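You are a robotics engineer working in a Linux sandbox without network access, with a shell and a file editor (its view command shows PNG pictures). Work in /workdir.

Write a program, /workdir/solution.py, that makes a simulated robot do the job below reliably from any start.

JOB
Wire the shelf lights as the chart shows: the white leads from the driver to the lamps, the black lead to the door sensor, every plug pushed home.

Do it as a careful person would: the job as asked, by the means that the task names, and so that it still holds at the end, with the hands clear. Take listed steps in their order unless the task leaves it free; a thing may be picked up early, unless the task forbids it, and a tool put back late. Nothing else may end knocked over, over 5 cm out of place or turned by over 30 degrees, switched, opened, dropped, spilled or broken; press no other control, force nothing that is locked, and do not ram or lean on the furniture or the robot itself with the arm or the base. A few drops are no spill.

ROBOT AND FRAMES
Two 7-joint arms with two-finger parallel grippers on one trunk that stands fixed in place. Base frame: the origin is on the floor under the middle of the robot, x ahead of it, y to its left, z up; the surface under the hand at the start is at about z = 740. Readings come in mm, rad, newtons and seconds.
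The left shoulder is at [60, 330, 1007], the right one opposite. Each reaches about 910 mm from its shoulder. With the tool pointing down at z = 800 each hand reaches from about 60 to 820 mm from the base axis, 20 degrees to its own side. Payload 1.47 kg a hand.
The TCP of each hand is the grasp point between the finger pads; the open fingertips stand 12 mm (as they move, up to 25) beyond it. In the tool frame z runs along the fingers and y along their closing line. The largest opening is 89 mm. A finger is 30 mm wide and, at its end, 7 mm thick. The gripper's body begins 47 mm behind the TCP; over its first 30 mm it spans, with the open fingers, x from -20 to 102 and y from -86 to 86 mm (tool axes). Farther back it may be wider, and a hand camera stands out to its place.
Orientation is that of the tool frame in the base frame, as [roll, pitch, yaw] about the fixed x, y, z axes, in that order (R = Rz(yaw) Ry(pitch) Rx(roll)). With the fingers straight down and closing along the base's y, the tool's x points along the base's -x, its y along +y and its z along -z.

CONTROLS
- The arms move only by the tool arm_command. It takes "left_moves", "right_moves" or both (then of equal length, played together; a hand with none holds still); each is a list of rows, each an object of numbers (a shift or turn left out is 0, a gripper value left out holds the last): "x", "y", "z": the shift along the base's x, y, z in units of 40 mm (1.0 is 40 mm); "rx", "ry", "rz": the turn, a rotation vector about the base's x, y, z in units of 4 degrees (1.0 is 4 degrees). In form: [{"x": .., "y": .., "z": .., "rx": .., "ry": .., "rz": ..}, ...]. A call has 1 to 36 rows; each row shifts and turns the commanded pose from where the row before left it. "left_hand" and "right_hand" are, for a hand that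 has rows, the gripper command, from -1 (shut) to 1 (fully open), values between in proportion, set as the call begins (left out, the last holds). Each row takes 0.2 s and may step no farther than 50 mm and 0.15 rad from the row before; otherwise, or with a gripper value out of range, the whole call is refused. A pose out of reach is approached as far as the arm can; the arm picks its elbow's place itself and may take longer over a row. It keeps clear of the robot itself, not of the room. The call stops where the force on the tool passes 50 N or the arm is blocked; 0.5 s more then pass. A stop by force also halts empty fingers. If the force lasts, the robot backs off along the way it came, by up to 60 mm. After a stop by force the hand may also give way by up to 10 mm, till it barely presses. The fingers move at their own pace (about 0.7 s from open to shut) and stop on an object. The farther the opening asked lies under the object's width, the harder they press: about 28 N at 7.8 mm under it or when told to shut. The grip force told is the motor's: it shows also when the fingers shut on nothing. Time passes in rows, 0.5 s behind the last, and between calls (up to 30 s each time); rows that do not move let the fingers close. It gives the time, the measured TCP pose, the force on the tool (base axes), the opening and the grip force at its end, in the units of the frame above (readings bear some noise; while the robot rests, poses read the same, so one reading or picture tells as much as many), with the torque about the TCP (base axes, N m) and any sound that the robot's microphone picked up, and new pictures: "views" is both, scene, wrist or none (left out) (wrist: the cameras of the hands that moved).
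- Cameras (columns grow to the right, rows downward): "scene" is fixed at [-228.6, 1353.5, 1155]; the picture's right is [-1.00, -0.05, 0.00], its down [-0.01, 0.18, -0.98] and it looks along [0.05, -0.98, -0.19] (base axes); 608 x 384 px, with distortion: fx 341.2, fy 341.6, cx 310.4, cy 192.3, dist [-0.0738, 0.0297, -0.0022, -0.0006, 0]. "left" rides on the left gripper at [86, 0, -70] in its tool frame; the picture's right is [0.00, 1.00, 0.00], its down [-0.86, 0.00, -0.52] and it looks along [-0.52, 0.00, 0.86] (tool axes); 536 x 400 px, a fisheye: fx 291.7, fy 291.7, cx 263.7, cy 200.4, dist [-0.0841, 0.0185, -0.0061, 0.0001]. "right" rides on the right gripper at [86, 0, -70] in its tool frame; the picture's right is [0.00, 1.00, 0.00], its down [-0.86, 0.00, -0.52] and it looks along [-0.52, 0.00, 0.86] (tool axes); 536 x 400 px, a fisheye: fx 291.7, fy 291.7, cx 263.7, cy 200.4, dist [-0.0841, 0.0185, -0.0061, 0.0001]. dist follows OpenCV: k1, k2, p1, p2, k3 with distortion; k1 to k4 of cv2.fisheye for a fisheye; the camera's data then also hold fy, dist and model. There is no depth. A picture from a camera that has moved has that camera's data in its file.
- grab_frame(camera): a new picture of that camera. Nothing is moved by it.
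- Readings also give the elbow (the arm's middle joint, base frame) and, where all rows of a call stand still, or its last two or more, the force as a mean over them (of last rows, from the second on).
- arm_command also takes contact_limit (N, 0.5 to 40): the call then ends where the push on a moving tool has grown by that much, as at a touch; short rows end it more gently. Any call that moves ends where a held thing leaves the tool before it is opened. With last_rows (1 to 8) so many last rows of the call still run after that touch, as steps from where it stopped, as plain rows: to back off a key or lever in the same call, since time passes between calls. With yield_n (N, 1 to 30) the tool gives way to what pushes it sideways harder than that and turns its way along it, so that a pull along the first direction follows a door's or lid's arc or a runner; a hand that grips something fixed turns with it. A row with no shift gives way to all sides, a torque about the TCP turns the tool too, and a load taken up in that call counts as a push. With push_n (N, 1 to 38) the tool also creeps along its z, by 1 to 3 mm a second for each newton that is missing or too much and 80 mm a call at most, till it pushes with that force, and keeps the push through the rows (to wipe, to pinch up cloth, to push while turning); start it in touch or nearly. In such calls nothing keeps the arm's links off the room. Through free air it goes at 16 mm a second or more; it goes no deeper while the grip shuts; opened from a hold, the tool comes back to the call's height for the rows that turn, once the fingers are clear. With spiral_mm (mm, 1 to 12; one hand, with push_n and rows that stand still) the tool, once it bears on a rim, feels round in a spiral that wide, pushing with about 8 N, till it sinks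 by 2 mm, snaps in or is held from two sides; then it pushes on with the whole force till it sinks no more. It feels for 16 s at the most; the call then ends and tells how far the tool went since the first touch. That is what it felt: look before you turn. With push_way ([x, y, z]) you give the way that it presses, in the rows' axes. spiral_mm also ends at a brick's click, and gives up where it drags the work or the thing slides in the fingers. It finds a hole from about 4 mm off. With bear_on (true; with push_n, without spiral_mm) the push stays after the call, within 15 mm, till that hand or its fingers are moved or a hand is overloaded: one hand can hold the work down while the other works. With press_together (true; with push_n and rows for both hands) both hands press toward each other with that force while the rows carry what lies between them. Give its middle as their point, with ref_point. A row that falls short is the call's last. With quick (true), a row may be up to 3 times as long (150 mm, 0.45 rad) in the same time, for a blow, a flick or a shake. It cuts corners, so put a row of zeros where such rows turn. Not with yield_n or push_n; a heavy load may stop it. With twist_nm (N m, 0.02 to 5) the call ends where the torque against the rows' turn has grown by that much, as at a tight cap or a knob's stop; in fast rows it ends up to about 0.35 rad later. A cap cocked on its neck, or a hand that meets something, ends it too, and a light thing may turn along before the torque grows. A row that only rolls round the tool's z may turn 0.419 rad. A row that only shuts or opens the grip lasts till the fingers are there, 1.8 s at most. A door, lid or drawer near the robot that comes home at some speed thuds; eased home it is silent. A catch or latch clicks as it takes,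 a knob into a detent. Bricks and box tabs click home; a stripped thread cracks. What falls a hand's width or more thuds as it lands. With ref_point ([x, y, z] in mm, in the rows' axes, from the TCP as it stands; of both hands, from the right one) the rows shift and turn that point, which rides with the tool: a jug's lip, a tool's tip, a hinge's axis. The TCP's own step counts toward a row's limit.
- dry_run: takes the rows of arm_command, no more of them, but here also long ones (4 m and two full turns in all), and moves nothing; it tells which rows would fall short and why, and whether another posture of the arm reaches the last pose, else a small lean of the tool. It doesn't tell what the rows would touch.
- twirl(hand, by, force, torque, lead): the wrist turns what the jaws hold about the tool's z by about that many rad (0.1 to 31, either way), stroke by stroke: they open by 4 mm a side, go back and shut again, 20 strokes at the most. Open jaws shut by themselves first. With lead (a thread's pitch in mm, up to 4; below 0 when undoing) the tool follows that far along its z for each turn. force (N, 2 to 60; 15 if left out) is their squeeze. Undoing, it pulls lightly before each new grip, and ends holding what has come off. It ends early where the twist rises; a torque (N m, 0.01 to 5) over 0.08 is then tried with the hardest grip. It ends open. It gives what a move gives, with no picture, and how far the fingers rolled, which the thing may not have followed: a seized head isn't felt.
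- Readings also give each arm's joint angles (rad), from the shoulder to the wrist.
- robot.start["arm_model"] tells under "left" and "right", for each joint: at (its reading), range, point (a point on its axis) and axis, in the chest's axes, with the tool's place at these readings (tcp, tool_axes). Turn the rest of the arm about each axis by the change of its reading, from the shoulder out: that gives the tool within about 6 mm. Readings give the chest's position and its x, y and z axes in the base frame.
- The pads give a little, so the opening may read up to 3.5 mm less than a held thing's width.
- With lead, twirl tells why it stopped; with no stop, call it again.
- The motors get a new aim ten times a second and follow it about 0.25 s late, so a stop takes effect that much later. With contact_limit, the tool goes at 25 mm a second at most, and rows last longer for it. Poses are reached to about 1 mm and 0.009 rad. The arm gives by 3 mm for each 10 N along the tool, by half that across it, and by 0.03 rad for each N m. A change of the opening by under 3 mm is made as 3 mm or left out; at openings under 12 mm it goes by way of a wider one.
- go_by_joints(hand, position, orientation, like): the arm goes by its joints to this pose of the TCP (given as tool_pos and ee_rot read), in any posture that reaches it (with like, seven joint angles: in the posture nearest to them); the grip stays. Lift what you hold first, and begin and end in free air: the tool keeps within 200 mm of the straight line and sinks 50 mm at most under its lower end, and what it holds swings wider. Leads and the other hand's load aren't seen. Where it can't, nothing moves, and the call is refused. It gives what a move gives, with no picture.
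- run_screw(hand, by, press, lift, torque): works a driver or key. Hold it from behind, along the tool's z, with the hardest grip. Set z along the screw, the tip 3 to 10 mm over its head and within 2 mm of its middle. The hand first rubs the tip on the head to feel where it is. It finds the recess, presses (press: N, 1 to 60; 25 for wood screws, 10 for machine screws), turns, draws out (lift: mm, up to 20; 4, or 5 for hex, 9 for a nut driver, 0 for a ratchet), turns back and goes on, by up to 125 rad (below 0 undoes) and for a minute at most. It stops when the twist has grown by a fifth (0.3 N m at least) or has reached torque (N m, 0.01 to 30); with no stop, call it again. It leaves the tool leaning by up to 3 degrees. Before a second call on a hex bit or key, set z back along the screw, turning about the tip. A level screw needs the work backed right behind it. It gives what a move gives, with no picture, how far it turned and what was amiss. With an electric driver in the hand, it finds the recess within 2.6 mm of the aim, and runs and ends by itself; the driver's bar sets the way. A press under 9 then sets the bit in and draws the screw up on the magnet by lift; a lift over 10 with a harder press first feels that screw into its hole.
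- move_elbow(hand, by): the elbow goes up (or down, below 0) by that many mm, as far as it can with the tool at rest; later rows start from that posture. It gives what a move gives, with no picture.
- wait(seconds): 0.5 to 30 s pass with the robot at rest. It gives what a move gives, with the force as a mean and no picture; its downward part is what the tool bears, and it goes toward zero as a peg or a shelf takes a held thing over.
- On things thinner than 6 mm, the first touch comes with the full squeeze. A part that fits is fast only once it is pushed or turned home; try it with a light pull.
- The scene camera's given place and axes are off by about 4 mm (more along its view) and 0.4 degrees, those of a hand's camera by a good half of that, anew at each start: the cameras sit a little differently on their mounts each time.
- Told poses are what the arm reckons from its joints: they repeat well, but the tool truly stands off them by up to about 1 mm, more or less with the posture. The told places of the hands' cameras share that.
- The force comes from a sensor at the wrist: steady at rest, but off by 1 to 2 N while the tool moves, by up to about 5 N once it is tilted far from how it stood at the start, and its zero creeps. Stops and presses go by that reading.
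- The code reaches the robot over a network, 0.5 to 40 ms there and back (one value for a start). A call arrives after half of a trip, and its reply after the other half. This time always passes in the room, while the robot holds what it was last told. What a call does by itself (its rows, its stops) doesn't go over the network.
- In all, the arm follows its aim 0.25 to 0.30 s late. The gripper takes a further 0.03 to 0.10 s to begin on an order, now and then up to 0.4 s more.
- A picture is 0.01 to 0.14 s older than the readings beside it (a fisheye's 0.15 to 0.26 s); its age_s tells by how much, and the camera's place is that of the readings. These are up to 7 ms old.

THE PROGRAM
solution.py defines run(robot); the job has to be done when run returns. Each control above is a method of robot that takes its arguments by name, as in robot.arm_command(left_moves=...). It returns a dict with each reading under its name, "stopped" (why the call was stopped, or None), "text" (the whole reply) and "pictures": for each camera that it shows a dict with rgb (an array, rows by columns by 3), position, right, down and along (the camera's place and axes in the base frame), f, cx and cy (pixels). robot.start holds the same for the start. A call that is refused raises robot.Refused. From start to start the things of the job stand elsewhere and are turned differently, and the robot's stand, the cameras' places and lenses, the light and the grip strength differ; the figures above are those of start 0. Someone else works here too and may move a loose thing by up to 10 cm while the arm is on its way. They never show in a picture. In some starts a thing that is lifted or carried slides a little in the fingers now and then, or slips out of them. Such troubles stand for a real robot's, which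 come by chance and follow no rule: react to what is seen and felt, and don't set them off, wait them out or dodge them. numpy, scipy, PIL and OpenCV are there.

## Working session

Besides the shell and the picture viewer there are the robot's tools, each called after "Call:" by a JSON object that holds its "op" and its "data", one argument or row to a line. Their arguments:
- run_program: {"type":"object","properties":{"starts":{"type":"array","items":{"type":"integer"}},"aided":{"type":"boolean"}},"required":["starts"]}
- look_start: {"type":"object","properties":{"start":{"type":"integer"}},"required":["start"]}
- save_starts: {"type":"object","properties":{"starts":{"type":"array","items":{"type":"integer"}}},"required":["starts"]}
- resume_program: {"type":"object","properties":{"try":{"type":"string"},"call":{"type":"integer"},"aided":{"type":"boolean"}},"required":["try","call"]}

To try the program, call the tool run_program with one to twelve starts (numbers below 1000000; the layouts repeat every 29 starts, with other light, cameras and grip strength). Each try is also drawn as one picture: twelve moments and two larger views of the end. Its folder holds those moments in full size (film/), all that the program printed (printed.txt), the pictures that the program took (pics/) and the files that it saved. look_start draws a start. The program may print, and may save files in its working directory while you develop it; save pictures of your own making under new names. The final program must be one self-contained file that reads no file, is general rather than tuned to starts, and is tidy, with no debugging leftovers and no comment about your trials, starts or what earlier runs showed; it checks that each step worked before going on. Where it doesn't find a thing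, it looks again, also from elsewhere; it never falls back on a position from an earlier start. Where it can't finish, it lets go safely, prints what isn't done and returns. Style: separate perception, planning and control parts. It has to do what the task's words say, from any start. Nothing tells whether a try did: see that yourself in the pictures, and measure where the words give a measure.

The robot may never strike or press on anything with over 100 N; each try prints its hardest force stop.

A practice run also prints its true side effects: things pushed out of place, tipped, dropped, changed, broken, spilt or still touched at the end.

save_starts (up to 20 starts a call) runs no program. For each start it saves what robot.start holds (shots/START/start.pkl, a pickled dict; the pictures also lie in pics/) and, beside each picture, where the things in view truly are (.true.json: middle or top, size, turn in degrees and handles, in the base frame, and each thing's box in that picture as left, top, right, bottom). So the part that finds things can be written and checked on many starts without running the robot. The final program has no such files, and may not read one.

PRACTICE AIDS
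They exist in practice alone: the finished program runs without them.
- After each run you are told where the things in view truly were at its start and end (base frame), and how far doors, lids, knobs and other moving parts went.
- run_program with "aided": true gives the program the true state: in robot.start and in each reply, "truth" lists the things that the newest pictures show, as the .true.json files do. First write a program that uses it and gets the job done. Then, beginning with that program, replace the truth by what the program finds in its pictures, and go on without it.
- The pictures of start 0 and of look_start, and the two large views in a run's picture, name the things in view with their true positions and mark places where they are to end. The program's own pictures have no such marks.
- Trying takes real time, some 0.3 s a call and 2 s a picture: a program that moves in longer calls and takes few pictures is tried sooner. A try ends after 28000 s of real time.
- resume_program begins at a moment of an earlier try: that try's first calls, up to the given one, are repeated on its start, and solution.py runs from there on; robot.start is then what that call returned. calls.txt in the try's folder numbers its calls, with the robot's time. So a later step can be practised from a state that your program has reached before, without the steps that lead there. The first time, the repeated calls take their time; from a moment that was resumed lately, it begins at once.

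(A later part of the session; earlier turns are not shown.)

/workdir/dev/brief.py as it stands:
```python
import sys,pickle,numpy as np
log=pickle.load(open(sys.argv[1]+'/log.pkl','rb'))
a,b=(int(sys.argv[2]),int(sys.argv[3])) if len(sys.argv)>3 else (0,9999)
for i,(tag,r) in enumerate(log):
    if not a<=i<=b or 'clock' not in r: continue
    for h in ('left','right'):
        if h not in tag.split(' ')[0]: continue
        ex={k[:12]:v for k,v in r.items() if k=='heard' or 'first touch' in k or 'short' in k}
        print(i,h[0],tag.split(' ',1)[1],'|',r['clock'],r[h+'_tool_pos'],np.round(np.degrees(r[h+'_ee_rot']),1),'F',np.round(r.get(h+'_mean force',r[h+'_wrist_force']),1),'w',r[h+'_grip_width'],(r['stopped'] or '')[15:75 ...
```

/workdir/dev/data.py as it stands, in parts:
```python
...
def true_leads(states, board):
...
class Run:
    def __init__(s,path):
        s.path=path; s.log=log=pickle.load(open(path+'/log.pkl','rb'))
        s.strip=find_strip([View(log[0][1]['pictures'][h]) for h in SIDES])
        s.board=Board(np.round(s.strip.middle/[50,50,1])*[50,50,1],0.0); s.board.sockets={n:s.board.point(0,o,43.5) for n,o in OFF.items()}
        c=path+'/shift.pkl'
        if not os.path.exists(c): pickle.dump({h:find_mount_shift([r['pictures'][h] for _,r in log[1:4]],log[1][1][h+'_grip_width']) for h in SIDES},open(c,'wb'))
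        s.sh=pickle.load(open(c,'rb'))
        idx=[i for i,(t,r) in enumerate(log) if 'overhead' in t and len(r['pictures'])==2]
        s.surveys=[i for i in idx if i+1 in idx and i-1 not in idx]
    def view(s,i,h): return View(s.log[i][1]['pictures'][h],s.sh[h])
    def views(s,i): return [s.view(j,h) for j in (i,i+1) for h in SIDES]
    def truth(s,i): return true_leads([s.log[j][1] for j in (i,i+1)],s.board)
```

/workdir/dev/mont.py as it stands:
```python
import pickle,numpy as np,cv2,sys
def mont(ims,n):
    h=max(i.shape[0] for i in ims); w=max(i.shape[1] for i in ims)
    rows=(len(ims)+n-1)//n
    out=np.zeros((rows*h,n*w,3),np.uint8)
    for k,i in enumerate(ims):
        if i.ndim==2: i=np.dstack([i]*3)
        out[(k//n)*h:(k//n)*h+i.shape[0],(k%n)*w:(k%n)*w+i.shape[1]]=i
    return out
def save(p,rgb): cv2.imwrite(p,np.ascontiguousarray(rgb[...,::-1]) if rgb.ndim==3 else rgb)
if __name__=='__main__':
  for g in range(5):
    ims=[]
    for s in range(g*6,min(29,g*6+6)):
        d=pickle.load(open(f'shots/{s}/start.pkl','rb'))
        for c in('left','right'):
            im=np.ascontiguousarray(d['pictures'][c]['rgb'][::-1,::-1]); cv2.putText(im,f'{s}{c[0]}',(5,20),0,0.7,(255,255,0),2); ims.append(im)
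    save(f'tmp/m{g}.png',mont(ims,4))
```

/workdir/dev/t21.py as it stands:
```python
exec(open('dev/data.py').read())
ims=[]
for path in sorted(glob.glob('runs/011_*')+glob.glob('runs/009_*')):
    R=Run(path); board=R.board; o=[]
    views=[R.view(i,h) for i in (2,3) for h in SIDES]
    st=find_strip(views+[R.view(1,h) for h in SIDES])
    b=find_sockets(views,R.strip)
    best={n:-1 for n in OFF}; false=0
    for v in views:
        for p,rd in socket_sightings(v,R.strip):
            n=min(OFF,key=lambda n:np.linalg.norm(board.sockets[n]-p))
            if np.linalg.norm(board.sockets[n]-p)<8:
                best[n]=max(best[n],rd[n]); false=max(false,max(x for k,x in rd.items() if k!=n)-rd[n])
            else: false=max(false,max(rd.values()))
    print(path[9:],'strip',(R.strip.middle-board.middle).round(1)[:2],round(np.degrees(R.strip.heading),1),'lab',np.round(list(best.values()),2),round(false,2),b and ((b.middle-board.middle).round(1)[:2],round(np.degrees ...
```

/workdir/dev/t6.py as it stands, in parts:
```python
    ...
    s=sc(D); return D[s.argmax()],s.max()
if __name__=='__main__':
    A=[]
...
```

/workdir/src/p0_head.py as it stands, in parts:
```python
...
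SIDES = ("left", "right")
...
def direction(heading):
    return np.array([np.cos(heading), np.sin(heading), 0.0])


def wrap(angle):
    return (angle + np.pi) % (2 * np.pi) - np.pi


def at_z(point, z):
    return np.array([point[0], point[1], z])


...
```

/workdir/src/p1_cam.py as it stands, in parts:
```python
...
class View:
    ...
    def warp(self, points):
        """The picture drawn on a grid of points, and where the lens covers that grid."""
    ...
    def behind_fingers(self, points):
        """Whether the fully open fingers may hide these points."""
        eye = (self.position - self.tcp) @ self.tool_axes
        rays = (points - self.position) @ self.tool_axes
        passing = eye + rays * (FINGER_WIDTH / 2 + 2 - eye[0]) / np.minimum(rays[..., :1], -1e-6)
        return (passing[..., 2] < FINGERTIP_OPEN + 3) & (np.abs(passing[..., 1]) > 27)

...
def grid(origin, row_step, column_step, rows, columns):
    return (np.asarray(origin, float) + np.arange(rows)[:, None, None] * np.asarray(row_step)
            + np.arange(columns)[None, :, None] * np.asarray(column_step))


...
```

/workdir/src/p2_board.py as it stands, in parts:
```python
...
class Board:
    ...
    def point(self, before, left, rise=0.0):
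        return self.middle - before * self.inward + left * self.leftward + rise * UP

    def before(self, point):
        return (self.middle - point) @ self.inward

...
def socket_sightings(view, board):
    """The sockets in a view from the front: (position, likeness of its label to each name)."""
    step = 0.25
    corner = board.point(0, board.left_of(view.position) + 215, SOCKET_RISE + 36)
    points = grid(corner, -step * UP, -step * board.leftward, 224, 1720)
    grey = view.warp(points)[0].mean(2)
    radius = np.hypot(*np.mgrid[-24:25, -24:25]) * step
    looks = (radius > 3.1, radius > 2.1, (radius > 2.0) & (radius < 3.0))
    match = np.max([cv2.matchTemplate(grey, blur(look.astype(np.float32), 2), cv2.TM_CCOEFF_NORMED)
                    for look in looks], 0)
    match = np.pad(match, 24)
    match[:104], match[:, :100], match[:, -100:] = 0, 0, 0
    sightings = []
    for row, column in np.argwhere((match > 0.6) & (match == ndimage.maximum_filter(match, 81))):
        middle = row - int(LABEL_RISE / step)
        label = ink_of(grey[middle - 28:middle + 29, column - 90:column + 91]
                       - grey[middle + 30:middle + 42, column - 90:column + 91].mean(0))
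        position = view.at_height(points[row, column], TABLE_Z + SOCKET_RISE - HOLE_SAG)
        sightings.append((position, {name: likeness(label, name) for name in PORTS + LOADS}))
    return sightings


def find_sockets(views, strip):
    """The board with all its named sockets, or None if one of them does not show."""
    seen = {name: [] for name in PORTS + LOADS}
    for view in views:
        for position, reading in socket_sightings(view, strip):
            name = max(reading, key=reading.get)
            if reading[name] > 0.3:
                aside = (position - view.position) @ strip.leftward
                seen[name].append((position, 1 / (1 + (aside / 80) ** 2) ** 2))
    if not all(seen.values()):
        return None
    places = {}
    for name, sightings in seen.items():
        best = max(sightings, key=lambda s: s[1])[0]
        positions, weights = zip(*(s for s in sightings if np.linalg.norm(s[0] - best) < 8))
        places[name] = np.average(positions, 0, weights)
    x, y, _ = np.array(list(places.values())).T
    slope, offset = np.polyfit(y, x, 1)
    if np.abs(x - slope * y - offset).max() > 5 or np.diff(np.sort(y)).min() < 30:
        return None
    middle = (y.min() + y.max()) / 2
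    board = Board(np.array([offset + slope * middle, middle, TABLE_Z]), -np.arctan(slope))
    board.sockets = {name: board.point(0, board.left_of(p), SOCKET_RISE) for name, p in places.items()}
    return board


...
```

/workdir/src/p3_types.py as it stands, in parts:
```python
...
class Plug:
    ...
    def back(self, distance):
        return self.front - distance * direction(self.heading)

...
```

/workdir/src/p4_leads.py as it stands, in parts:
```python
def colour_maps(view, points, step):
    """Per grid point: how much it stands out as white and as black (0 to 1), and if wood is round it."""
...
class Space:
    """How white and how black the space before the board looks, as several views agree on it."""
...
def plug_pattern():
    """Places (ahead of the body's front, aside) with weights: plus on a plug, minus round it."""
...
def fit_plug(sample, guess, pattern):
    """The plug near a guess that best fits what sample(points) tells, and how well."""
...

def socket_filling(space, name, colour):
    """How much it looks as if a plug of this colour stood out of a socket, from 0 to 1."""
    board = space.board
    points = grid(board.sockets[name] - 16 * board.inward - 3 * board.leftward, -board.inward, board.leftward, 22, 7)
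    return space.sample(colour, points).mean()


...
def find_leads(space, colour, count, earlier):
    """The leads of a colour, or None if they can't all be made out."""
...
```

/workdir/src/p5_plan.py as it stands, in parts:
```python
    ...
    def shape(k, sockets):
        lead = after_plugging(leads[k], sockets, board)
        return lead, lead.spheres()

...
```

```bash
cd /workdir && python3 - <<'EOF'
s=open('src/p2_board.py').read()
s=s.replace('''            if reading[name] > 0.3:
                aside = (position - view.position) @ strip.leftward
                seen[name].append((position, 1 / (1 + (aside / 80) ** 2) ** 2))''','''            if reading[name] > 0.3 and abs(strip.before(position)) < 15:
                aside = (position - view.position) @ strip.leftward
                seen[name].append((position, reading[name] / (1 + (aside / 80) ** 2) ** 2))''')
open('src/p2_board.py','w').write(s)
EOF
cat dev/t12.py; export OMP_NUM_THREADS=1; python3 - <<'EOF'
exec(open('/workdir/dev/data.py').read())
R=Run('/workdir/runs/011_start10')
for i in (2,3):
  for h in SIDES:
    for p,rd in socket_sightings(R.view(i,h),R.strip):
        n=max(rd,key=rd.get); print(i,h,p.round(),n,round(rd[n],2))
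EOF
```

```text
import sys,pickle,glob,time,json; sys.path.insert(0,'dev')
from mont import *
exec(''.join(open(f).read() for f in sorted(glob.glob('src/p[01235]*.py'))))
OFF=dict(zip(['A','B','1','2','3','SW','C','SENSOR'],[310,190,75,25,-25,-75,-190,-310]))
def draw(leads,board,txt=''):
    im=np.full((190,480,3),(120,80,50),np.uint8)
    P=lambda p:(int(240-board.left_of(p)/2),int(10+board.before(p)/2))
    for n,s in board.sockets.items(): cv2.circle(im,P(s),3,(0,255,255),-1)
    for l in leads:
        for s in l.spheres(): cv2.circle(im,P(s[:3]),int(s[3]/2),(255,255,255) if l.colour=='white' else (0,0,0),-1)
    cv2.putText(im,txt,(3,185),0,0.4,(255,255,0),1)
    return im
ims=[]
for s in range(29):
    st=pickle.load(open(f'shots/{s}/start.pkl','rb'))
    strip=find_strip([View(st['pictures'][h]) for h in SIDES])
    board=Board(np.round(strip.middle/[50,50,1])*[50,50,1],0.0); board.sockets={n:board.point(0,o,43.5) for n,o in OFF.items()}
    L={}
    for c in ('left','right','scene'):
        d=json.load(open(f'shots/{s}/pics/000_{c}.true.json'))['things']
        for t in d:
            if t['name'].endswith('lead'): cur=L.setdefault(tuple(t['centre']),(t['name'].split()[0],{}))
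            elif t['name'].endswith('plug'): cur[1][tuple(t['centre'])]=t['yaw']
    if any(len(v[1])!=2 for v in L.values()) or len(L)!=4: print(s,'incomplete',[len(v[1]) for v in L.values()]); continue
    leads=[expected_lead(c,[Plug(np.array(p)+direction(np.radians(y+90))*(14 if c=='white' else 12),np.radians(y+90)) for p,y in ps.items()]) for c,ps in L.values()]
    t=time.time(); steps=plan_order(leads,{'1':'C','2':'A','3':'B','SW':'SENSOR'},board); t=time.time()-t
    cur=list(leads); out=[]
    for l,e,n in steps:
        k=[i for i,x in enumerate(leads) if x is l][0]
        p=cur[k].plugs[e]; room=finger_room(p.grip,p.heading,np.vstack([x.spheres() for i,x in enumerate(cur) if i!=k]))
        so=[q.socket for q in cur[k].plugs]; so[e]=n; cur[k]=after_plugging(l,so,board)
        out.append(f"{board.left_of(p.front):.0f}>{n}({min(room,99):.0f})")
    print(s,round(t,1),' '.join(out))
    ims.append(draw(leads,board,str(s)))
save('tmp/v.png',mont(ims,4))
2 left [618.  51. 781.] SENSOR -0.09
2 left [604.  82. 781.] 1 0.76
2 left [601. 310. 781.] A 0.85
2 left [601. 189. 781.] B 0.79
2 left [601.  73. 781.] 1 0.89
2 right [602.  75. 781.] 1 0.87
2 right [602.  25. 781.] 2 0.87
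2 right [602. -26. 781.] 3 0.71
2 right [602. -77. 781.] SW 0.62
2 right [ 601. -193.  781.] C 0.84
3 left [618.  81. 781.] SENSOR -0.09
3 left [600.  25. 781.] 2 0.92
3 left [600. -25. 781.] 3 0.67
3 left [601. -76. 781.] SW 0.68
3 left [600. 190. 781.] B 0.79
3 left [600.  75. 781.] 1 0.92
3 right [ 611. -234.  781.] SW -0.16
3 right [602. -73. 781.] SW 0.72
3 right [ 602. -405.  781.] SENSOR -0.14
3 right [ 601. -190.  781.] C 0.82
3 right [ 601. -312.  781.] SENSOR 0.79
```

```bash
cd /workdir && sed -i 's/ndimage.maximum_filter(match, 81)/ndimage.maximum_filter(match, 201)/' src/p2_board.py && export OMP_NUM_THREADS=1; python3 dev/t21.py | sed 's/np.float64//g; s/array//g' | cut -d']' -f2- | cut -c1-100; python3 dev/t12.py
```

```text
 0.0 lab [0.84 0.81 0.89 0.85 0.72 0.7  0.86 0.47] 0 (([-0.9, -0.5]), (0.01), ([-0.3, -0.7,  0.3,  0
 -0.1 lab [0.86 0.84 0.91 0.89 0.7  0.72 0.89 0.75] 0 (([-0.5, -0.3]), (0.16), ([-0.3, -0.4, -0. , -
 -0.0 lab [0.83 0.82 0.91 0.9  0.73 0.73 0.87 0.83] 0.03 (([-0.1, -0.2]), (0.31), ([ 0.4,  0.2,  0.5
 -0.2 lab [0.83 0.85 0.9  0.9  0.69 0.71 0.89 0.73] 0.04 (([-1.6, -0.6]), (0.2), ([-0.6,  0.2, -0.3,
 -0.1 lab [0.86 0.85 0.94 0.88 0.68 0.74 0.86 0.67] 0.19 (([0.3, 0.1]), (0.18), ([-0.3, -0.9,  0.7, 
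 0.2 lab [0.85 0.79 0.92 0.92 0.71 0.72 0.84 0.79] 0 (([ 1.1, -1. ]), (0.07), ([-0.3, -1. , -0.1, -0
 -0.1 lab [0.83 0.84 0.9  0.88 0.75 0.76 0.9  0.82] 0.06 (([0.4, 0.1]), (0.05), ([ 0.7,  0.3,  1.2, 
 -0.1 lab [0.84 0.84 0.92 0.92 0.71 0.72 0.89 0.76] 0 (([0.1, 0.1]), (0.34), ([-0.2, -0.3,  0.9,  1.
 -0.1 lab [0.86 0.85 0.9  0.9  0.71 0.72 0.84 0.57] 0.02 (([-1.2, -1. ]), (-0.34), ([-1. , -1.2, -0.
 -0.1 lab [0.87 0.79 0.89 0.94 0.7  0.74 0.88 0.75] 0 (([-0.6, -1.3]), (-0.04), ([-1.2, -1.2, -0.3, 
 0.3 lab [0.87 0.83 0.9  0.86 0.75 0.72 0.91 0.67] 0 (([1.2, 0.4]), (0.13), ([ 0.9, -0.8,  0.7,  0.2
 -0.1 lab [0.86 0.83 0.93 0.83 0.73 0.74 0.86 0.8 ] 0.01 (([ 0.2, -0.4]), (0.11), ([ 0.6, -0.1,  1.2
 -0.1 lab [0.85 0.83 0.91 0.9  0.68 0.74 0.92 0.78] 0 (([ 0.1, -0.3]), (0.22), ([ 0.1,  0.6,  0.6,  
 0.3 lab [0.86 0.84 0.91 0.93 0.74 0.71 0.91 0.68] 0 (([-0.2,  0.2]), (0.34), ([ 0.8,  1. ,  0.6,  0
 0.1 lab [0.81 0.81 0.87 0.88 0.74 0.74 0.85 0.74] 0 (([-0.3, -0.2]), (0.33), ([ 0.5,  0.4,  0.6,  0
 0.1 lab [0.84 0.86 0.92 0.85 0.63 0.74 0.91 0.75] 0 (([0.1, 0.3]), (0.39), ([0.5, 1. , 1.2, 1.2, 0.
0 0.1 -181>C(33) 102>B(99) 377>A(99) -55>1(15) -22>3(35) 259>2(44) -361>SENSOR(99) -244>SW(28)
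1 0.1 169>1(36) -139>3(54) 257>A(99) 53>C(46) 128>2(59) -21>B(8) -333>SENSOR(99) -212>SW(-3)
2 0.1 -188>C(28) 144>B(76) 25>3(79) 347>A(99) -73>1(24) 239>2(51) -318>SENSOR(99) -190>SW(27)
3 0.1 350>A(99) -120>3(99) 171>1(40) 0>B(31) 57>C(43) 225>2(8) -373>SENSOR(99) -250>SW(35)
4 0.1 98>B(99) -19>1(44) -14>3(37) -147>C(31) 405>A(99) 284>2(63) -304>SENSOR(87) -180>SW(-11)
5 0.1 -183>C(43) 361>A(99) 16>3(67) 143>B(77) -62>1(22) 240>2(24) -371>SENSOR(99) -248>SW(26)
6 0.1 360>A(99) -67>3(42) -138>C(83) 56>B(87) -24>1(19) 254>2(41) -407>SENSOR(99) -287>SW(68)
7 0.1 40>1(46) 253>A(99) -166>3(31) 131>2(41) -51>B(49) -79>C(56) -358>SENSOR(99) -254>SW(38)
8 0.1 -60>C(40) 27>3(41) 70>1(26) 194>2(28) 146>B(32) 325>A(89) -259>SENSOR(46) -131>SW(-3)
9 0.1 170>1(12) 333>B(99) 50>C(21) -116>2(37) 3>A(33) 213>3(59) -213>SW(11) -328>SENSOR(99)
10 0.1 394>A(99) -86>3(15) -188>C(35) 38>B(90) -71>1(16) 279>2(59) -123>SW(21) -254>SENSOR(63)
11 0.1 -145>C(40) 307>B(99) -81>2(46) 37>A(54) -41>1(77) 202>3(30) -366>SENSOR(99) -253>SW(43)
12 0.1 183>1(49) -126>3(99) -8>B(48) 67>C(21) 118>2(20) 249>A(36) -394>SENSOR(99) -272>SW(56)
13 0.1 160>B(65) 351>A(99) -34>C(61) 33>3(67) 84>1(15) 254>2(48) -142>SW(3) -269>SENSOR(42)
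14 0.1 349>A(99) 129>B(79) -25>1(42) 5>3(21) -152>C(70) 234>2(19) -368>SENSOR(99) -244>SW(25)
15 0.2 -169>C(42) 353>A(99) 96>B(99) -28>3(24) -53>1(12) 230>2(13) -362>SENSOR(99) -237>SW(31)
16 0.1 329>A(93) 217>B(26) 92>3(99) -71>1(17) -195>C(42) 216>2(21) -374>SENSOR(99) -254>SW(46)
17 0.1 349>A(99) -197>C(37) 4>3(56) 117>B(99) -76>1(24) 238>2(52) -379>SENSOR(99) -255>SW(44)
18 0.1 -34>1(10) 4>3(40) -163>C(20) 310>A(99) 186>2(61) 129>B(20) -308>SENSOR(86) -208>SW(14)
19 0.1 321>A(99) 166>1(19) -148>3(58) 44>C(41) 206>2(99) -33>B(37) -364>SENSOR(99) -242>SW(24)
20 0.1 -26>1(41) 25>3(15) -145>C(61) 152>B(43) 377>A(99) 254>2(48) -329>SENSOR(99) -218>SW(10)
21 0.1 308>A(87) -158>C(93) -34>1(99) 105>3(8) 184>B(50) 169>2(5) -397>SENSOR(99) -275>SW(59)
22 0.1 -110>3(56) 154>1(41) 343>A(99) -5>B(20) 38>C(19) 217>2(9) -320>SENSOR(99) -199>SW(-1)
23 0.1 -35>2(52) 306>B(99) 83>A(58) 15>1(38) -112>C(17) 205>3(14) -160>SW(-1) -284>SENSOR(56)
24 0.1 292>A(99) -26>1(19) 17>3(14) -154>C(57) 180>2(46) 138>B(39) -349>SENSOR(99) -230>SW(16)
25 0.1 150>1(26) 331>A(99) -150>3(62) 40>C(36) 208>2(99) -33>B(34) -356>SENSOR(99) -246>SW(40)
26 0.1 -14>3(65) 331>A(99) -148>C(55) 210>2(99) 111>B(37) -38>1(33) -383>SENSOR(99) -275>SW(59)
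27 0.1 322>A(99) -37>1(10) 2>3(40) 198>2(64) -162>C(10) 128>B(16) -203>SW(2) -316>SENSOR(99)
28 0.1 -197>C(33) 3>3(45) 318>A(99) 129>B(85) -69>1(21) 219>2(58) -379>SENSOR(99) -265>SW(47)
```

View /workdir/tmp/v.png

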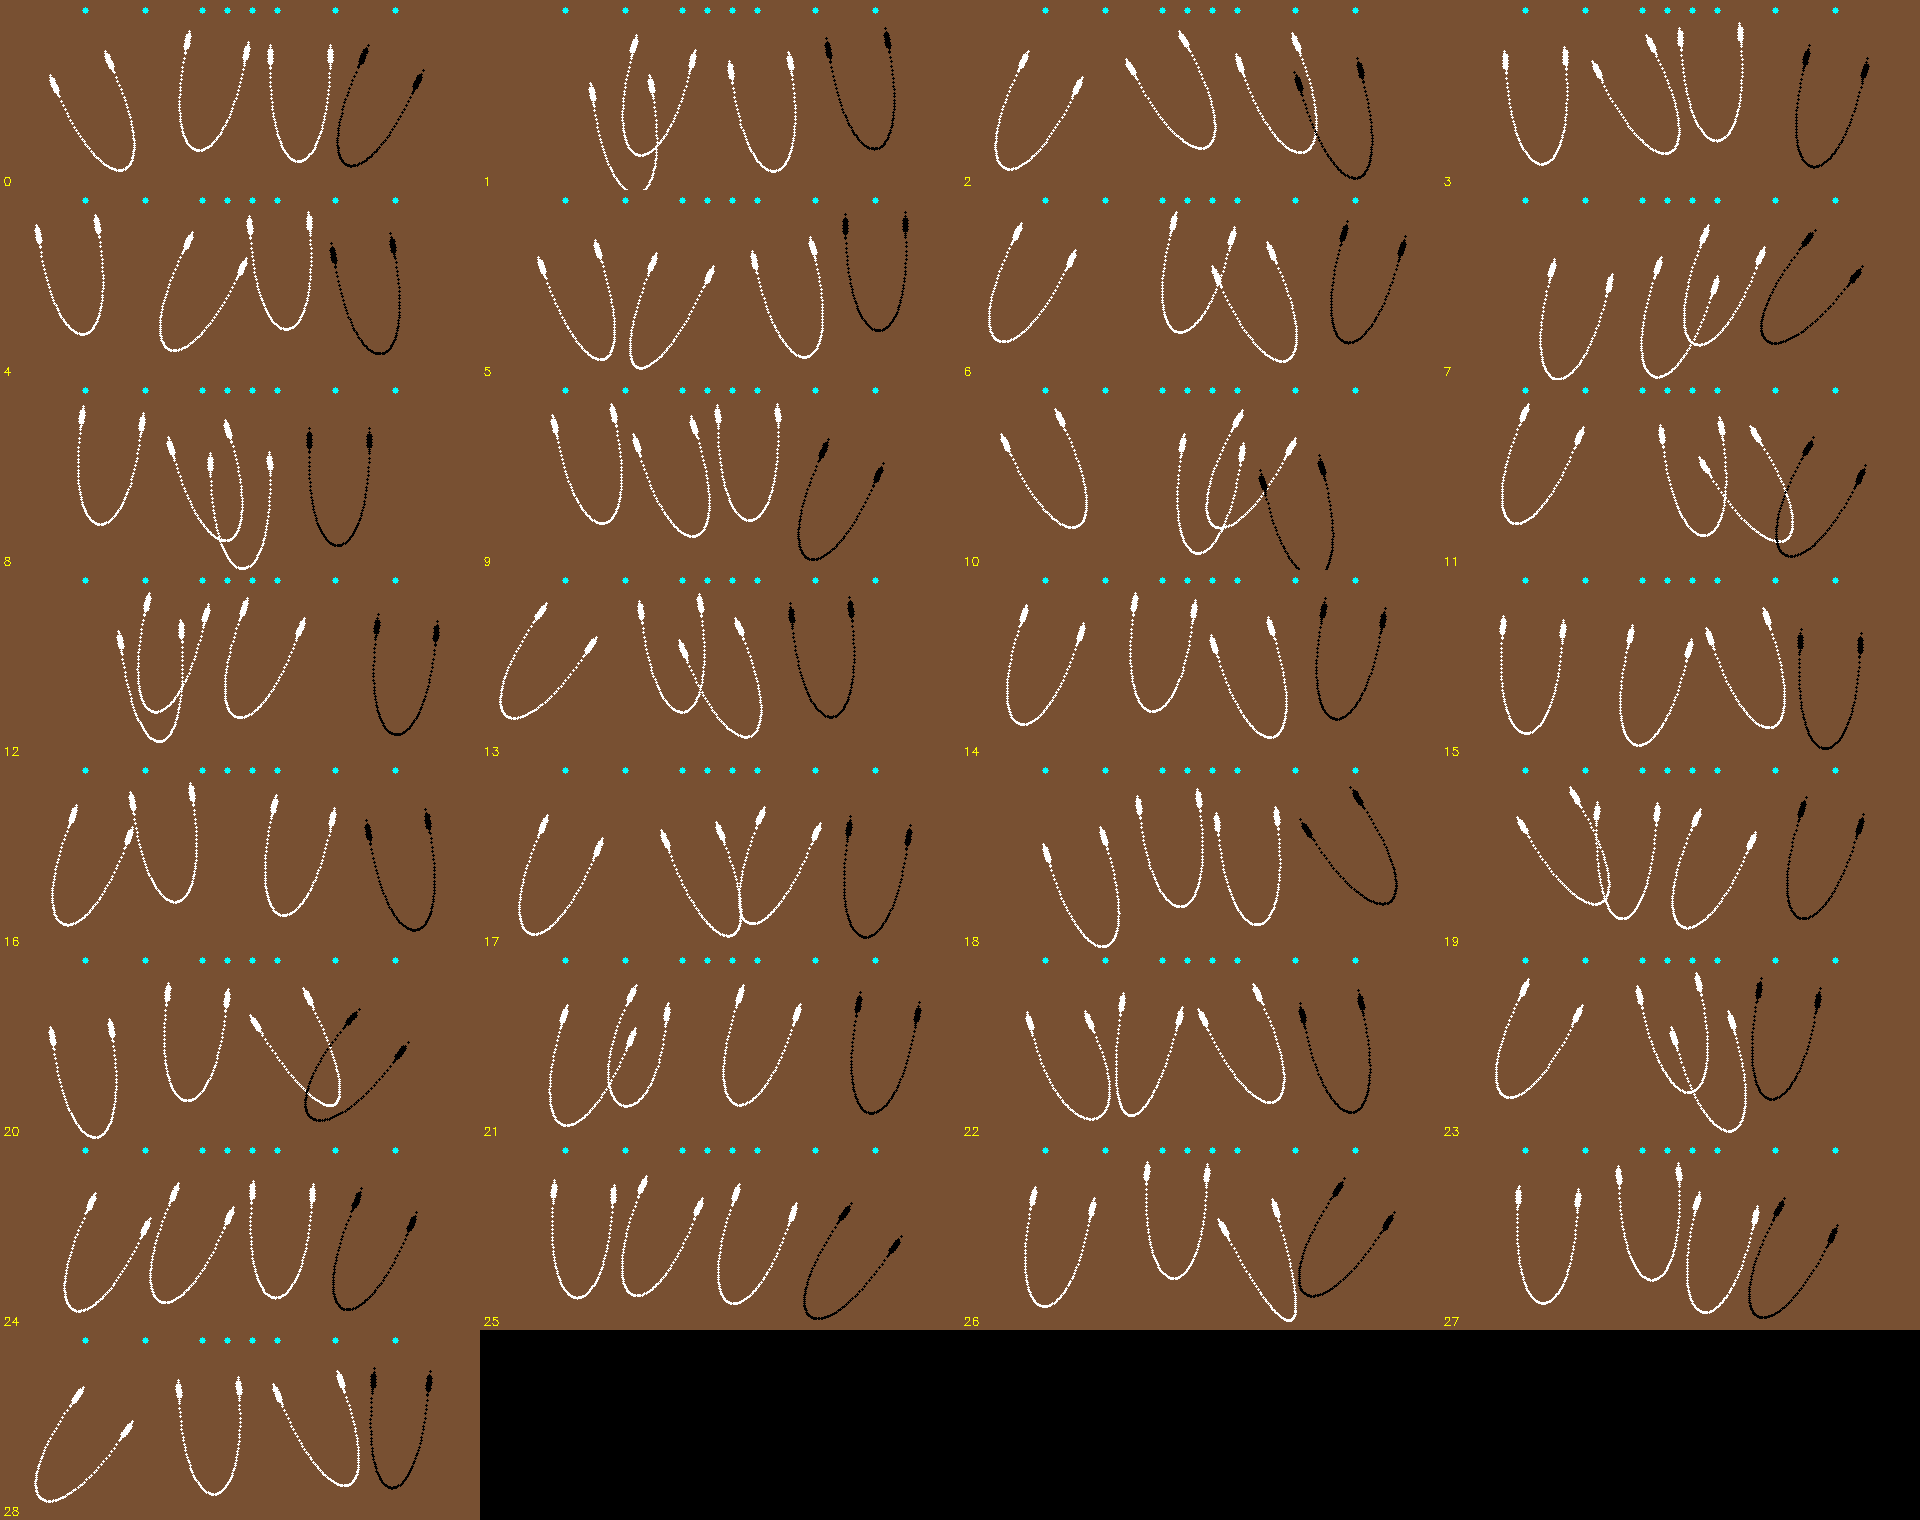

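```bash
cd /workdir && python3 dev/brief.py runs/011_start10 0 22; cat > dev/t23.py <<'EOF'
exec(open('dev/data.py').read())
ims=[]
for path in sys.argv[1:]:
    R=Run(path); row_=[]
    for i,(tag,r) in enumerate(R.log):
        if i<6 or len(r['pictures'])!=1: continue
        h=list(r['pictures'])[0]
        if not 8<r[h+'_grip_width']<16 or r[h+'_tool_pos'][2]>815: continue
        v=R.view(i,h); ax=v.tool_axes
        pts=grid(v.tcp+ax@[45,20,19],ax@[-.33,0,0],ax@[0,-.33,0],150,120)
        im=np.ascontiguousarray(v.warp(pts)[0].clip(0,255).astype(np.uint8)); cv2.putText(im,path[14:]+':'+str(i),(2,12),0,0.4,(255,255,0),1)
        cv2.line(im,(0,78),(20,78),(255,0,0)); row_.append(im)
    ims+= (row_+[np.zeros((150,120,3),np.uint8)]*8)[:8]
save('tmp/v.png',mont(ims,16))
EOF
python3 dev/t23.py runs/011_*
```

```text
1 l move<look | 2.2 [669.5, 140.3, 1053.3] [179.8  24.9 179.9] F [ 0.7 -0.2  0.4] w 88.7    PIC
1 r move<look | 2.2 [669.6, -140.1, 1052.3] [-180.    25.1 -179.8] F [ 2.  -0.6  0.7] w 88.7    PIC
2 l move<look | 4.4 [580.2, 250.1, 873.2] [-180.    27.8 -179.8] F [-0.3  0.3  0.2] w 88.7    PIC
2 r move<look | 4.4 [581.7, -19.8, 873.7] [-179.9   27.9 -179.7] F [ 1.4 -0.5 -0. ] w 88.7    PIC
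3 l move<look | 6.6 [581.4, 29.8, 873.2] [-180.    28.4 -179.6] F [-0.1  0.   0.3] w 88.7    PIC
3 r move<look | 6.6 [581.7, -251.0, 874.3] [-179.9   28.1  179.9] F [ 1.2 -1.1  0.4] w 88.7    PIC
4 l move | 8.6 [440.0, 200.8, 1000.2] [-179.9    0.   179.8] F [-0.2  0.1  0. ] w 88.7    
4 r move | 8.6 [440.7, -199.6, 999.8] [ 1.798e+02  1.000e-01 -1.799e+02] F [-0.2  0.1 -0.1] w 88.7    
5 l turn_cameras_ahead | 10.7 [440.5, 200.9, 999.8] [-1.798e+02  0.000e+00  1.000e-01] F [0.2 0.2 0.1] w 88.7    
5 r turn_cameras_ahead | 10.7 [440.7, -199.7, 999.4] [ 1.799e+02  2.000e-01 -1.000e-01] F [ 0.3  0.1 -0.3] w 88.7    
6 l move<overhead | 12.2 [440.0, 278.7, 993.9] [-180.   -12.2   -0.2] F [-0.1 -0.2  0.1] w 88.7    PIC
6 r move<overhead | 12.2 [439.5, -89.3, 993.9] [-179.9  -12.1    0. ] F [0.5 0.3 0.2] w 88.7    PIC
7 l move<overhead | 14.2 [440.5, 90.9, 993.1] [-1.80e+02 -1.21e+01 -1.00e-01] F [-0.  -0.6 -0.1] w 88.7    PIC
7 r move<overhead | 14.2 [440.8, -280.9, 993.1] [ 1.799e+02 -1.220e+01  1.000e-01] F [ 0.4 -0.6  0.3] w 88.7    PIC
8 l move | 17.1 [486.5, 386.0, 815.6] [-1.799e+02  1.000e-01  2.520e+01] F [ 0.2 -0.2 -0.5] w 21.6    PIC
8 r move | 17.1 [300.1, -499.4, 1019.9] [179.8   0.    0. ] F [-0.1  0.   0. ] w 88.7    PIC
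9 l  | 20.2 [487.3, 385.1, 765.4] [-1.799e+02  1.000e-01  2.520e+01] F [-0.2 -0.2 -0.1] w 21.6    
10 l set_opening | 21.8 [487.3, 385.1, 765.5] [-1.799e+02  1.000e-01  2.520e+01] F [-0.1 -0.3  0.2] w 12.8    
11 l move | 23.5 [486.1, 386.2, 827.8] [-1.799e+02  1.000e-01  2.520e+01] F [-0.2 -0.2 -0.1] w 12.8    PIC
12 l move | 25.7 [540.2, 310.6, 802.7] [179.8  -0.2  -0.2] F [ 0.1 -0.2 -0.3] w 12.8    PIC
13 l move | 26.6 [564.8, 309.3, 802.1] [179.8  -0.2  -0.2] F [ 0.  -0.1  0. ] w 12.8    
14 l feel | 28.6 [572.6, 310.4, 801.8] [ 1.798e+02  0.000e+00 -1.000e-01] F [-0.8  0.2  0.4] w 12.8 7 (left hand): the force on the tool changed by as much as w   
15 l  | 32.6 [582.6, 309.7, 802.5] [-179.3    3.     0.4] F [-9.   0.9  2.2] w 12.8 3 (left hand): it sank and bears again, or is held from two  {'the left too': [8.0, -0.4, 0.6], 'heard': 'snap'}  
16 l set_opening | 34.2 [582.5, 309.7, 802.4] [-179.3    3.     0.4] F [-0.2 -0.1 -0.1] w 21.6    
17 l move | 35.5 [582.4, 309.5, 872.6] [-1.799e+02  1.000e-01 -2.000e-01] F [-0.2 -0.   0.2] w 21.2    PIC
18 l move<overhead | 38.5 [440.8, 280.3, 993.1] [-180.   -11.8    0.3] F [0.  0.1 0.1] w 88.7    PIC
18 r move<overhead | 38.5 [439.8, -90.2, 993.7] [-180.   -12.     0.2] F [1.2 0.4 0.4] w 88.7    PIC
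19 l move<overhead | 40.4 [439.9, 89.5, 994.1] [180.  -12.2  -0.3] F [ 0.1 -0.5  0.1] w 88.7    PIC
19 r move<overhead | 40.4 [440.5, -280.6, 993.9] [-179.9  -12.1    0. ] F [ 0.5 -0.9  0.2] w 88.7    PIC
20 l move | 43.4 [300.1, 500.1, 1019.5] [-179.9    0.     0.3] F [-0.2  0.5  0. ] w 88.7    PIC
20 r move | 43.4 [466.8, -82.6, 814.5] [ 1.799e+02 -1.000e-01 -9.300e+00] F [-0. -0.  0.] w 21.6    PIC
21 r  | 46.6 [466.9, -83.0, 766.2] [ 1.799e+02 -1.000e-01 -9.300e+00] F [ 0.1  0.1 -0.1] w 21.6    
22 r set_opening | 48.1 [466.9, -83.0, 766.2] [ 1.799e+02 -1.000e-01 -9.300e+00] F [-0.   0.1  0.2] w 12.8    
```

View /workdir/tmp/v.png

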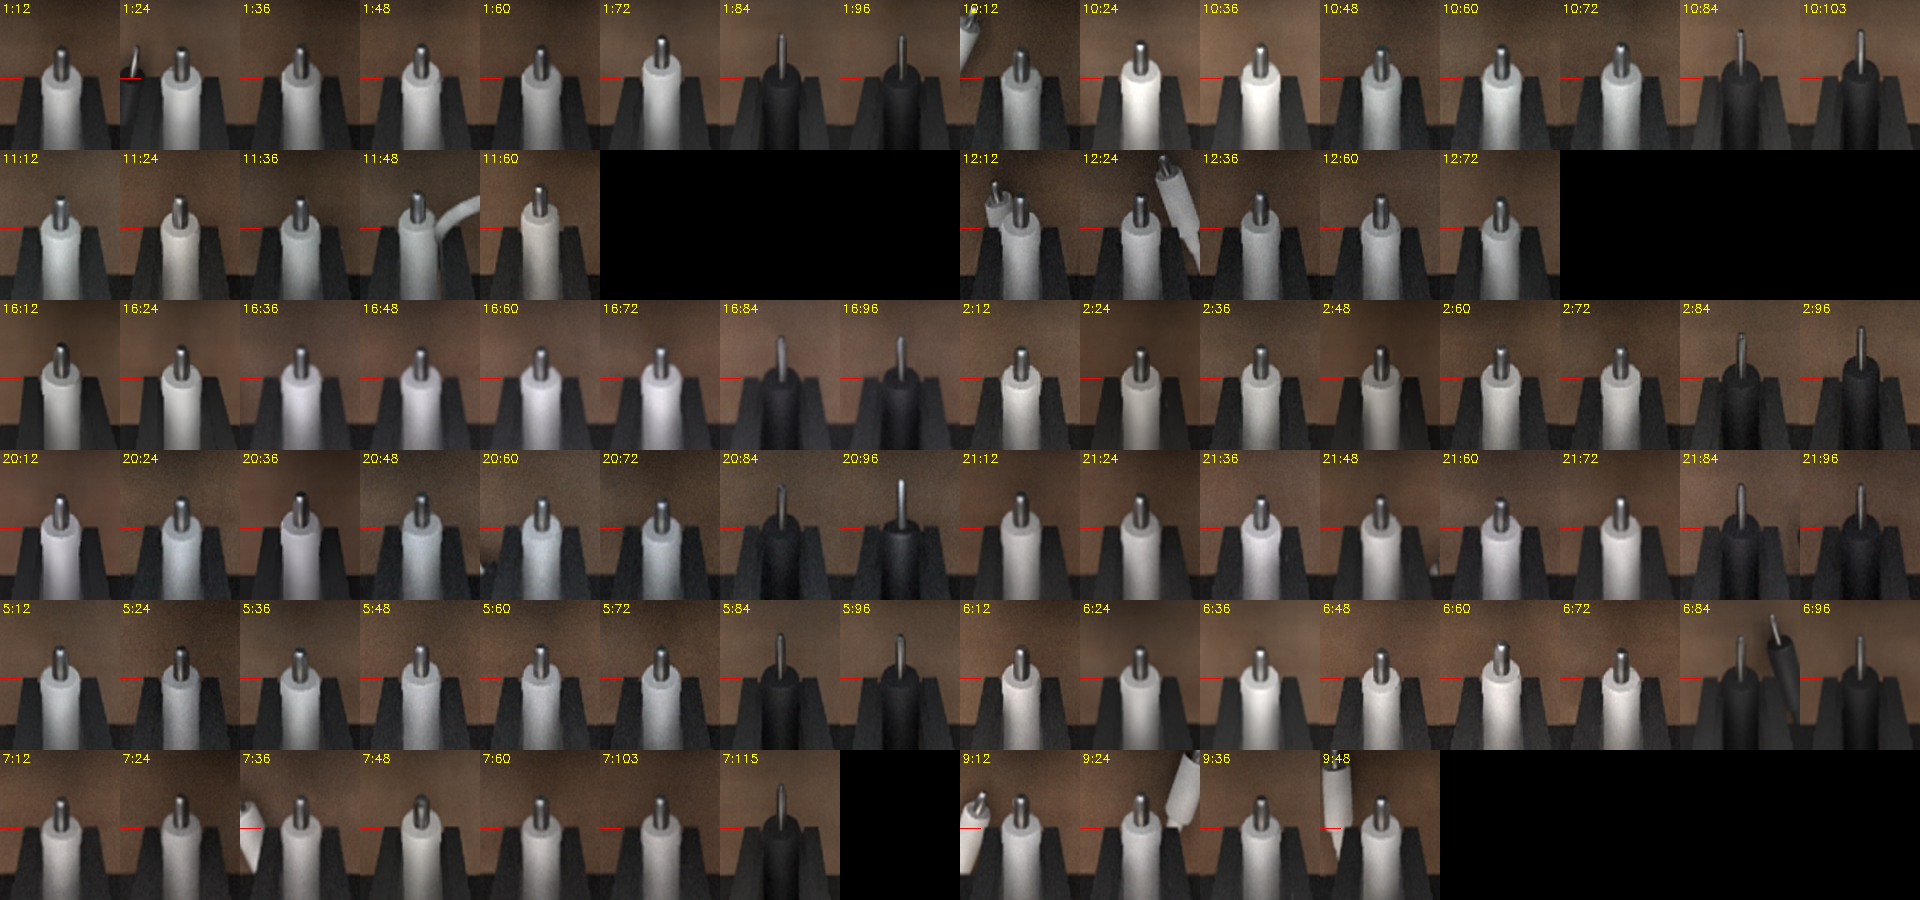

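```bash
cd /workdir && python3 - <<'EOF'
s=open('src/p4_leads.py').read()
s=s.replace('''def socket_filling(''','''def find_plug_near(view, guess, colour):
    """The plug that a close view shows about where one is expected, and how plainly."""
    step, corner = 0.5, guess.grip - [60, 60, 0]
    looks = colour_maps(view, grid(corner, (step, 0, 0), (0, step, 0), 241, 241), step)[0][colour]

    def sample(points):
        return ndimage.map_coordinates(looks, (points - corner).T[:2] / step, order=1)

    pattern = plug_pattern()
    return max((fit_plug(sample, Plug(guess.back(d), guess.heading), pattern) for d in (-4, 0, 4)),
               key=lambda fit: fit[1])


def socket_filling(''')
open('src/p4_leads.py','w').write(s)
EOF
cat > dev/t24.py <<'EOF'
exec(open('dev/data.py').read())
rng=np.random.default_rng(0); E={'white':[],'black':[]}
for path in sys.argv[1:]:
    R=Run(path)
    for i,(tag,r) in enumerate(R.log):
        for h in r['pictures']:
            if i<6 or h=='scene' or not(19<r[h+'_grip_width']<24 and abs(r[h+'_tool_pos'][2]-815)<3): continue
            v=R.view(i,h)
            T=[(c,p) for c,ps in true_leads([r],R.board) for p in ps]
            c,p=min(T,key=lambda t:np.linalg.norm((t[1].grip-v.tcp)[:2]))
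            if np.linalg.norm((p.grip-v.tcp)[:2])>20: print(path,i,'gone'); continue
            g=Plug(at_z(p.front+rng.normal(0,1.5,3),746.5),p.heading+rng.normal(0,.05))
            f,sc=find_plug_near(v,g,c)
            d=f.grip-p.grip; e=[d@direction(p.heading),d@direction(p.heading+np.pi/2),np.degrees(wrap(f.heading-p.heading)),sc]
            E[c].append(e)
            if abs(e[0])>2.5 or abs(e[1])>2 or abs(e[2])>5 or sc<.5: print(path,i,c,np.round(e,2),p.front[2])
for c in E: print(c,len(E[c]),np.median(E[c],0).round(2),np.std(E[c],0).round(2))
EOF
cat > dev/t25.py <<'EOF'
exec(open('dev/data.py').read())
for path in sys.argv[1:]:
    R=Run(path); b=R.board; o=[]; earlier={'white':[],'black':[]}; t0=time.time()
    for i in R.surveys[:9]:
        sp=Space(R.views(i),b); T=R.truth(i); s=''
        for c,n in (('white',3),('black',1)):
            L=find_leads(sp,c,n,earlier[c])
            if not L: s+='N'; continue
            earlier[c]=L
            TT=[ps for cc,ps in T if cc==c and len(ps)==2]
            err=[min(max(np.linalg.norm(p.grip-q.grip)+20*abs(wrap(p.heading-q.heading)) for p,q in zip(l.plugs,pp)) for ps in TT for pp in (ps,ps[::-1])) for l in L] if TT else [-1]
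            s+='.' if max(err)<10 else f'[{c[0]}{max(err):.0f}]'
        o.append(s)
    print(path[9:],*o,round((time.time()-t0)/len(o),1),flush=True)
EOF
export OMP_NUM_THREADS=1; python3 dev/t24.py runs/011_* runs/009_*; ls -d runs/011_* runs/009_* | xargs -P2 -n8 python3 dev/t25.py
```

```text
runs/011_start1 92 black [-0.96  2.21  0.03  1.02] 747.0
runs/011_start12 32 white [-2.77  1.37 -0.3   0.76] 747.0
runs/011_start12 80 white [-0.4   7.25 17.95  0.41] 746.0
runs/011_start12 92 white [-0.96  6.97 17.12  0.41] 746.0
runs/011_start12 104 white [ 0.46  6.99 17.96  0.42] 746.0
runs/011_start12 116 white [-35.18   0.7  -18.72   0.48] 746.0
runs/011_start2 56 white [-2.55 -1.5  -0.38  1.01] 747.0
runs/011_start2 92 black [-5.13 -0.57 -0.9   1.01] 747.0
runs/011_start20 92 black [-7.35  0.2   1.74  0.97] 750.0
runs/011_start20 104 black [-2.7   0.7   1.48  0.85] 747.0
runs/011_start6 44 white [-1.78  2.13 -0.49  1.04] 747.0
runs/011_start7 111 black [-3.05  0.64  1.06  0.96] 746.0
white 87 [-0.9   0.2  -0.33  1.01] [3.76 1.49 3.92 0.15]
black 19 [-0.79 -0.35  0.4   1.  ] [2.12 0.95 0.73 0.04]
start16 .. .. .. .. .. .. .. .. .. 6.0
start2 .. .. .. .. .. .. .. .. .. 6.3
start20 .. .. .. .. .. .. .. .. .. 6.4
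start21 .. .. .. .. .. .. .. .. .. 6.7
start5 .. .. .. .. .. .. .. .. .. 6.2
start6 .. [w11]. .. .. .. .. .. .. .. 6.4
start7 .. .. .. .. .. .. .. .. .. 6.4
start9 .. .. .. .. .. .. .. .. .. 6.2Traceback (most recent call last):
  File "/workdir/dev/t25.py", line 14, in <module>
    print(path[9:],*o,round((time.time()-t0)/len(o),1),flush=True)
                            ~~~~~~~~~~~~~~~~^~~~~~~
ZeroDivisionError: float division by zero
```

```bash
cd /workdir && export OMP_NUM_THREADS=1; ls -d runs/011_start1 runs/011_start1[012] | xargs -P2 -n2 python3 dev/t25.py; for s in 7 9 11 12; do cat runs/011_start$s/printed.txt | cut -c1-150; echo; done
```

```text
start11 .. .. .. .. .. .. .. .. .. 6.3
start1 .. .. .. .. .. .. .. .. .. 6.5
start12 .. .. .. .. [w43]. [w152]. [w120]. [w119]. [w119]. 6.3
start10 .. .. .. .. .. .. .. .. .. 6.4
1 l room46 hd-18 z765.5 w12.8 t[ 8.5  0.5 -0.7] e[17.9  0.2 -0.1] p3 4s snap
A l room152 hd-14 z765.6 w12.8 t[ 6.1  0.5 -0.6] e[16.5  0.5  0.1] p3 4s snap
3 l room31 hd-21 z766.4 w12.8 t[ 7.1  0.3 -0.6] e[18.2 -0.3  0.4] p4 4s snap
C r room36 hd-44 z769.0 w12.8 t[ 4.7 -0.1 -0.5] e[17.6 -0.4 -2.7] p10 9s snap
2 l room80 hd-41 z765.7 w12.8 t[ 8.3  0.2 -0.5] e[17.6  0.1  0.8] p4 9s snap
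B l room38 hd-28 z780.6 w0.0 t[20.   0.4 -0.1] e[20.   3.7  0.9] p1 17s
B l room39 hd-30 z779.3 w0.0 t[20.  -0.1  0.2] e[20.1 -6.9  7.5] p0 14s
B TROUBLE a move was stopped: stopped in row 3 (left hand): the held thing left the tool; the commanded pose is now the measured one 0.0 None
B l room39 hd-33 z765.3 w12.8 t[ 6.2  0.5 -0.4] e[17.3  0.2  0.3] p4 4s snap
SENSOR r room151 hd-38 z765.2 w12.8 t[ 7.8  0.2 -0.6] e[21.5  0.1 -0.2] p3 3s snap

1 l room13 hd17 z766.0 w12.8 t[ 7.   0.  -0.9] e[17.1 -0.4 -0.2] p3 4s snap
B l room224 hd11 z765.4 w12.8 t[ 7.2 -0.2 -0.5] e[11.6 -0.3 -2.2] p1 17s
C r room19 hd26 z766.3 w12.8 t[ 8.4  0.4 -0.4] e[17.9  1.2  1.1] p4 9s snap
2 r room31 hd1 z765.6 w12.8 t[ 7.7  0.6 -0.6] e[16.9  0.8  0.2] p3 4s snap
A l room21 hd-15 z785.9 w0.0 t[20.2 -0.3  0.2] e[20.1  5.7  1.6] p1 17s
A l room20 hd-18 z796.3 w0.0 t[20.4 -0.5 -0.7] e[100.7   0.    7.9] p-0 17s
A l room20 hd-18 z786.3 w0.0 t[20.2  1.  -0.4] e[20.4  7.5 -2.9] p0 11s
A l room18 hd-20 z795.0 w0.0 t[20.2  0.   0. ] e[20.7 -1.   2.4] p1 17s
A l room18 hd-20 z790.5 w0.0 t[20.3 -0.1 -0.2] e[20.7  1.1  3.6] p1 17s
A l room16 hd-22 z795.4 w0.0 t[20.4 -0.4 -0.6] e[20.7  0.9  2.3] p1 17s

C r room40 hd32 z766.0 w12.8 t[ 7.2 -0.3 -1.2] e[17.1 -0.1  0.3] p3 4s snap
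B l room249 hd-22 z766.7 w12.8 t[ 7.9  0.2 -0.6] e[16.9 -0.5  0.2] p3 4s snap
2 r room43 hd8 z765.6 w12.8 t[ 7.8  0.  -0.7] e[17.2  0.2  0.8] p3 4s snap
3 r room122 hd19 z769.8 w13.1 t[0.1 1.1 0.7] e[17.6  1.5 -0.6] p5 4s pop snap
A l room17 hd-9 z769.2 w12.8 t[ 5.9  0.2 -0.7] e[15.4 -0.2  0.6] p4 4s snap
B l room-3 hd54 z795.2 w0.0 t[20.1 -0.1 -0.5] e[100.4  -0.7   8.6] p0 17s
B l room-3 hd54 z794.7 w0.0 t[20.1 -0.4 -0.5] e[44.3 -0.4  7.2] p2 11s
B l room-3 hd54 z795.1 w0.0 t[19.8 -0.2 -0.3] e[20.3  0.3 -0.7] p1 17s
B l room-3 hd54 z795.3 w0.0 t[19.9 -0.1 -0.1] e[19.9  0.  -1.1] p0 17s
B l room-3 hd54 z794.9 w0.0 t[20.1  0.1 -0.2] e[100.3   0.9   8.6] p0 17s

1 r room49 hd-12 z766.1 w12.8 t[ 7.2  0.2 -0.7] e[12.3  1.6 -0.7] p1 17s
3 r room124 hd-20 z765.9 w12.8 t[ 6.1  0.2 -0.4] e[12.2 -0.3 -2.1] p1 17s
B r room40 hd-26 z766.1 w12.8 t[ 5.4  0.4 -0.4] e[16.5  0.8  1.1] p4 4s snap
C r room22 hd-9 z776.4 w3.2 t[14.9 -0.4 -0.4] e[17.2 -0.2  4.2] p1 17s thud
C r room88 hd14 z765.9 w12.8 t[ 7.4  0.2 -0.9] e[17.3  0.4  0. ] p4 4s snap
A l room28 hd53 z766.1 w12.8 t[ 7.  -0.2 -0.5] e[17.4 -0.3  0.3] p3 4s snap
2 r room53 hd40 z795.4 w0.0 t[20.1 -0.3  0.2] e[100.    2.9   6.8] p0 17s
2 r room53 hd40 z795.3 w0.0 t[20.  -0.2  0.9] e[100.   -1.9   4.8] p0 17s
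2 r room53 hd40 z795.3 w0.0 t[20.2 -0.3 -1.1] e[100.3  -3.4   3.5] p0 17s
2 r room53 hd40 z794.5 w0.0 t[20.2  0.2 -0.2] e[100.2  -0.7   6.5] p0 17s
```

```bash
cd /workdir && cat > dev/top.py <<'EOF'
exec(open('/workdir/dev/data.py').read())
def mosaic(views,b,step=2.0,z=8):
    pts=grid(b.point(-30,500,z),-step*b.inward,-step*b.leftward,int(400/step),int(1000/step))
    best=np.full(pts.shape[:2],-1e9); out=np.zeros(pts.shape,np.float32)
    for v in views:
        rgb,ins=v.warp(pts); w=-np.linalg.norm(pts-v.position,axis=-1)-1000*(~ins)-300*v.behind_fingers(pts)
        m=w>best; out[m]=rgb[m]*(120/max(rgb[ins].mean(),1)); best[m]=w[m]
    return np.ascontiguousarray(out.clip(0,255).astype(np.uint8))
if __name__=='__main__':
    ims=[]
    for a in sys.argv[2:]:
        p,_,ks=a.partition(':'); R=Run('runs/'+p)
        for k in ([int(x) for x in ks.split(',')] if ks else range(len(R.surveys))):
            im=mosaic(R.views(R.surveys[k]),R.board); cv2.putText(im,f'{p[9:]}:{k} @{R.surveys[k]}',(3,195),0,0.5,(255,255,0),1); ims.append(im)
    save('tmp/v.png',mont(ims,int(sys.argv[1])))
EOF
python3 dev/top.py 3 011_start7:0,1,2,3,4,5 011_start9:0,1,2,3,4,5 011_start12:0,1,2,3,4,6
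```

```text
(no output)
```

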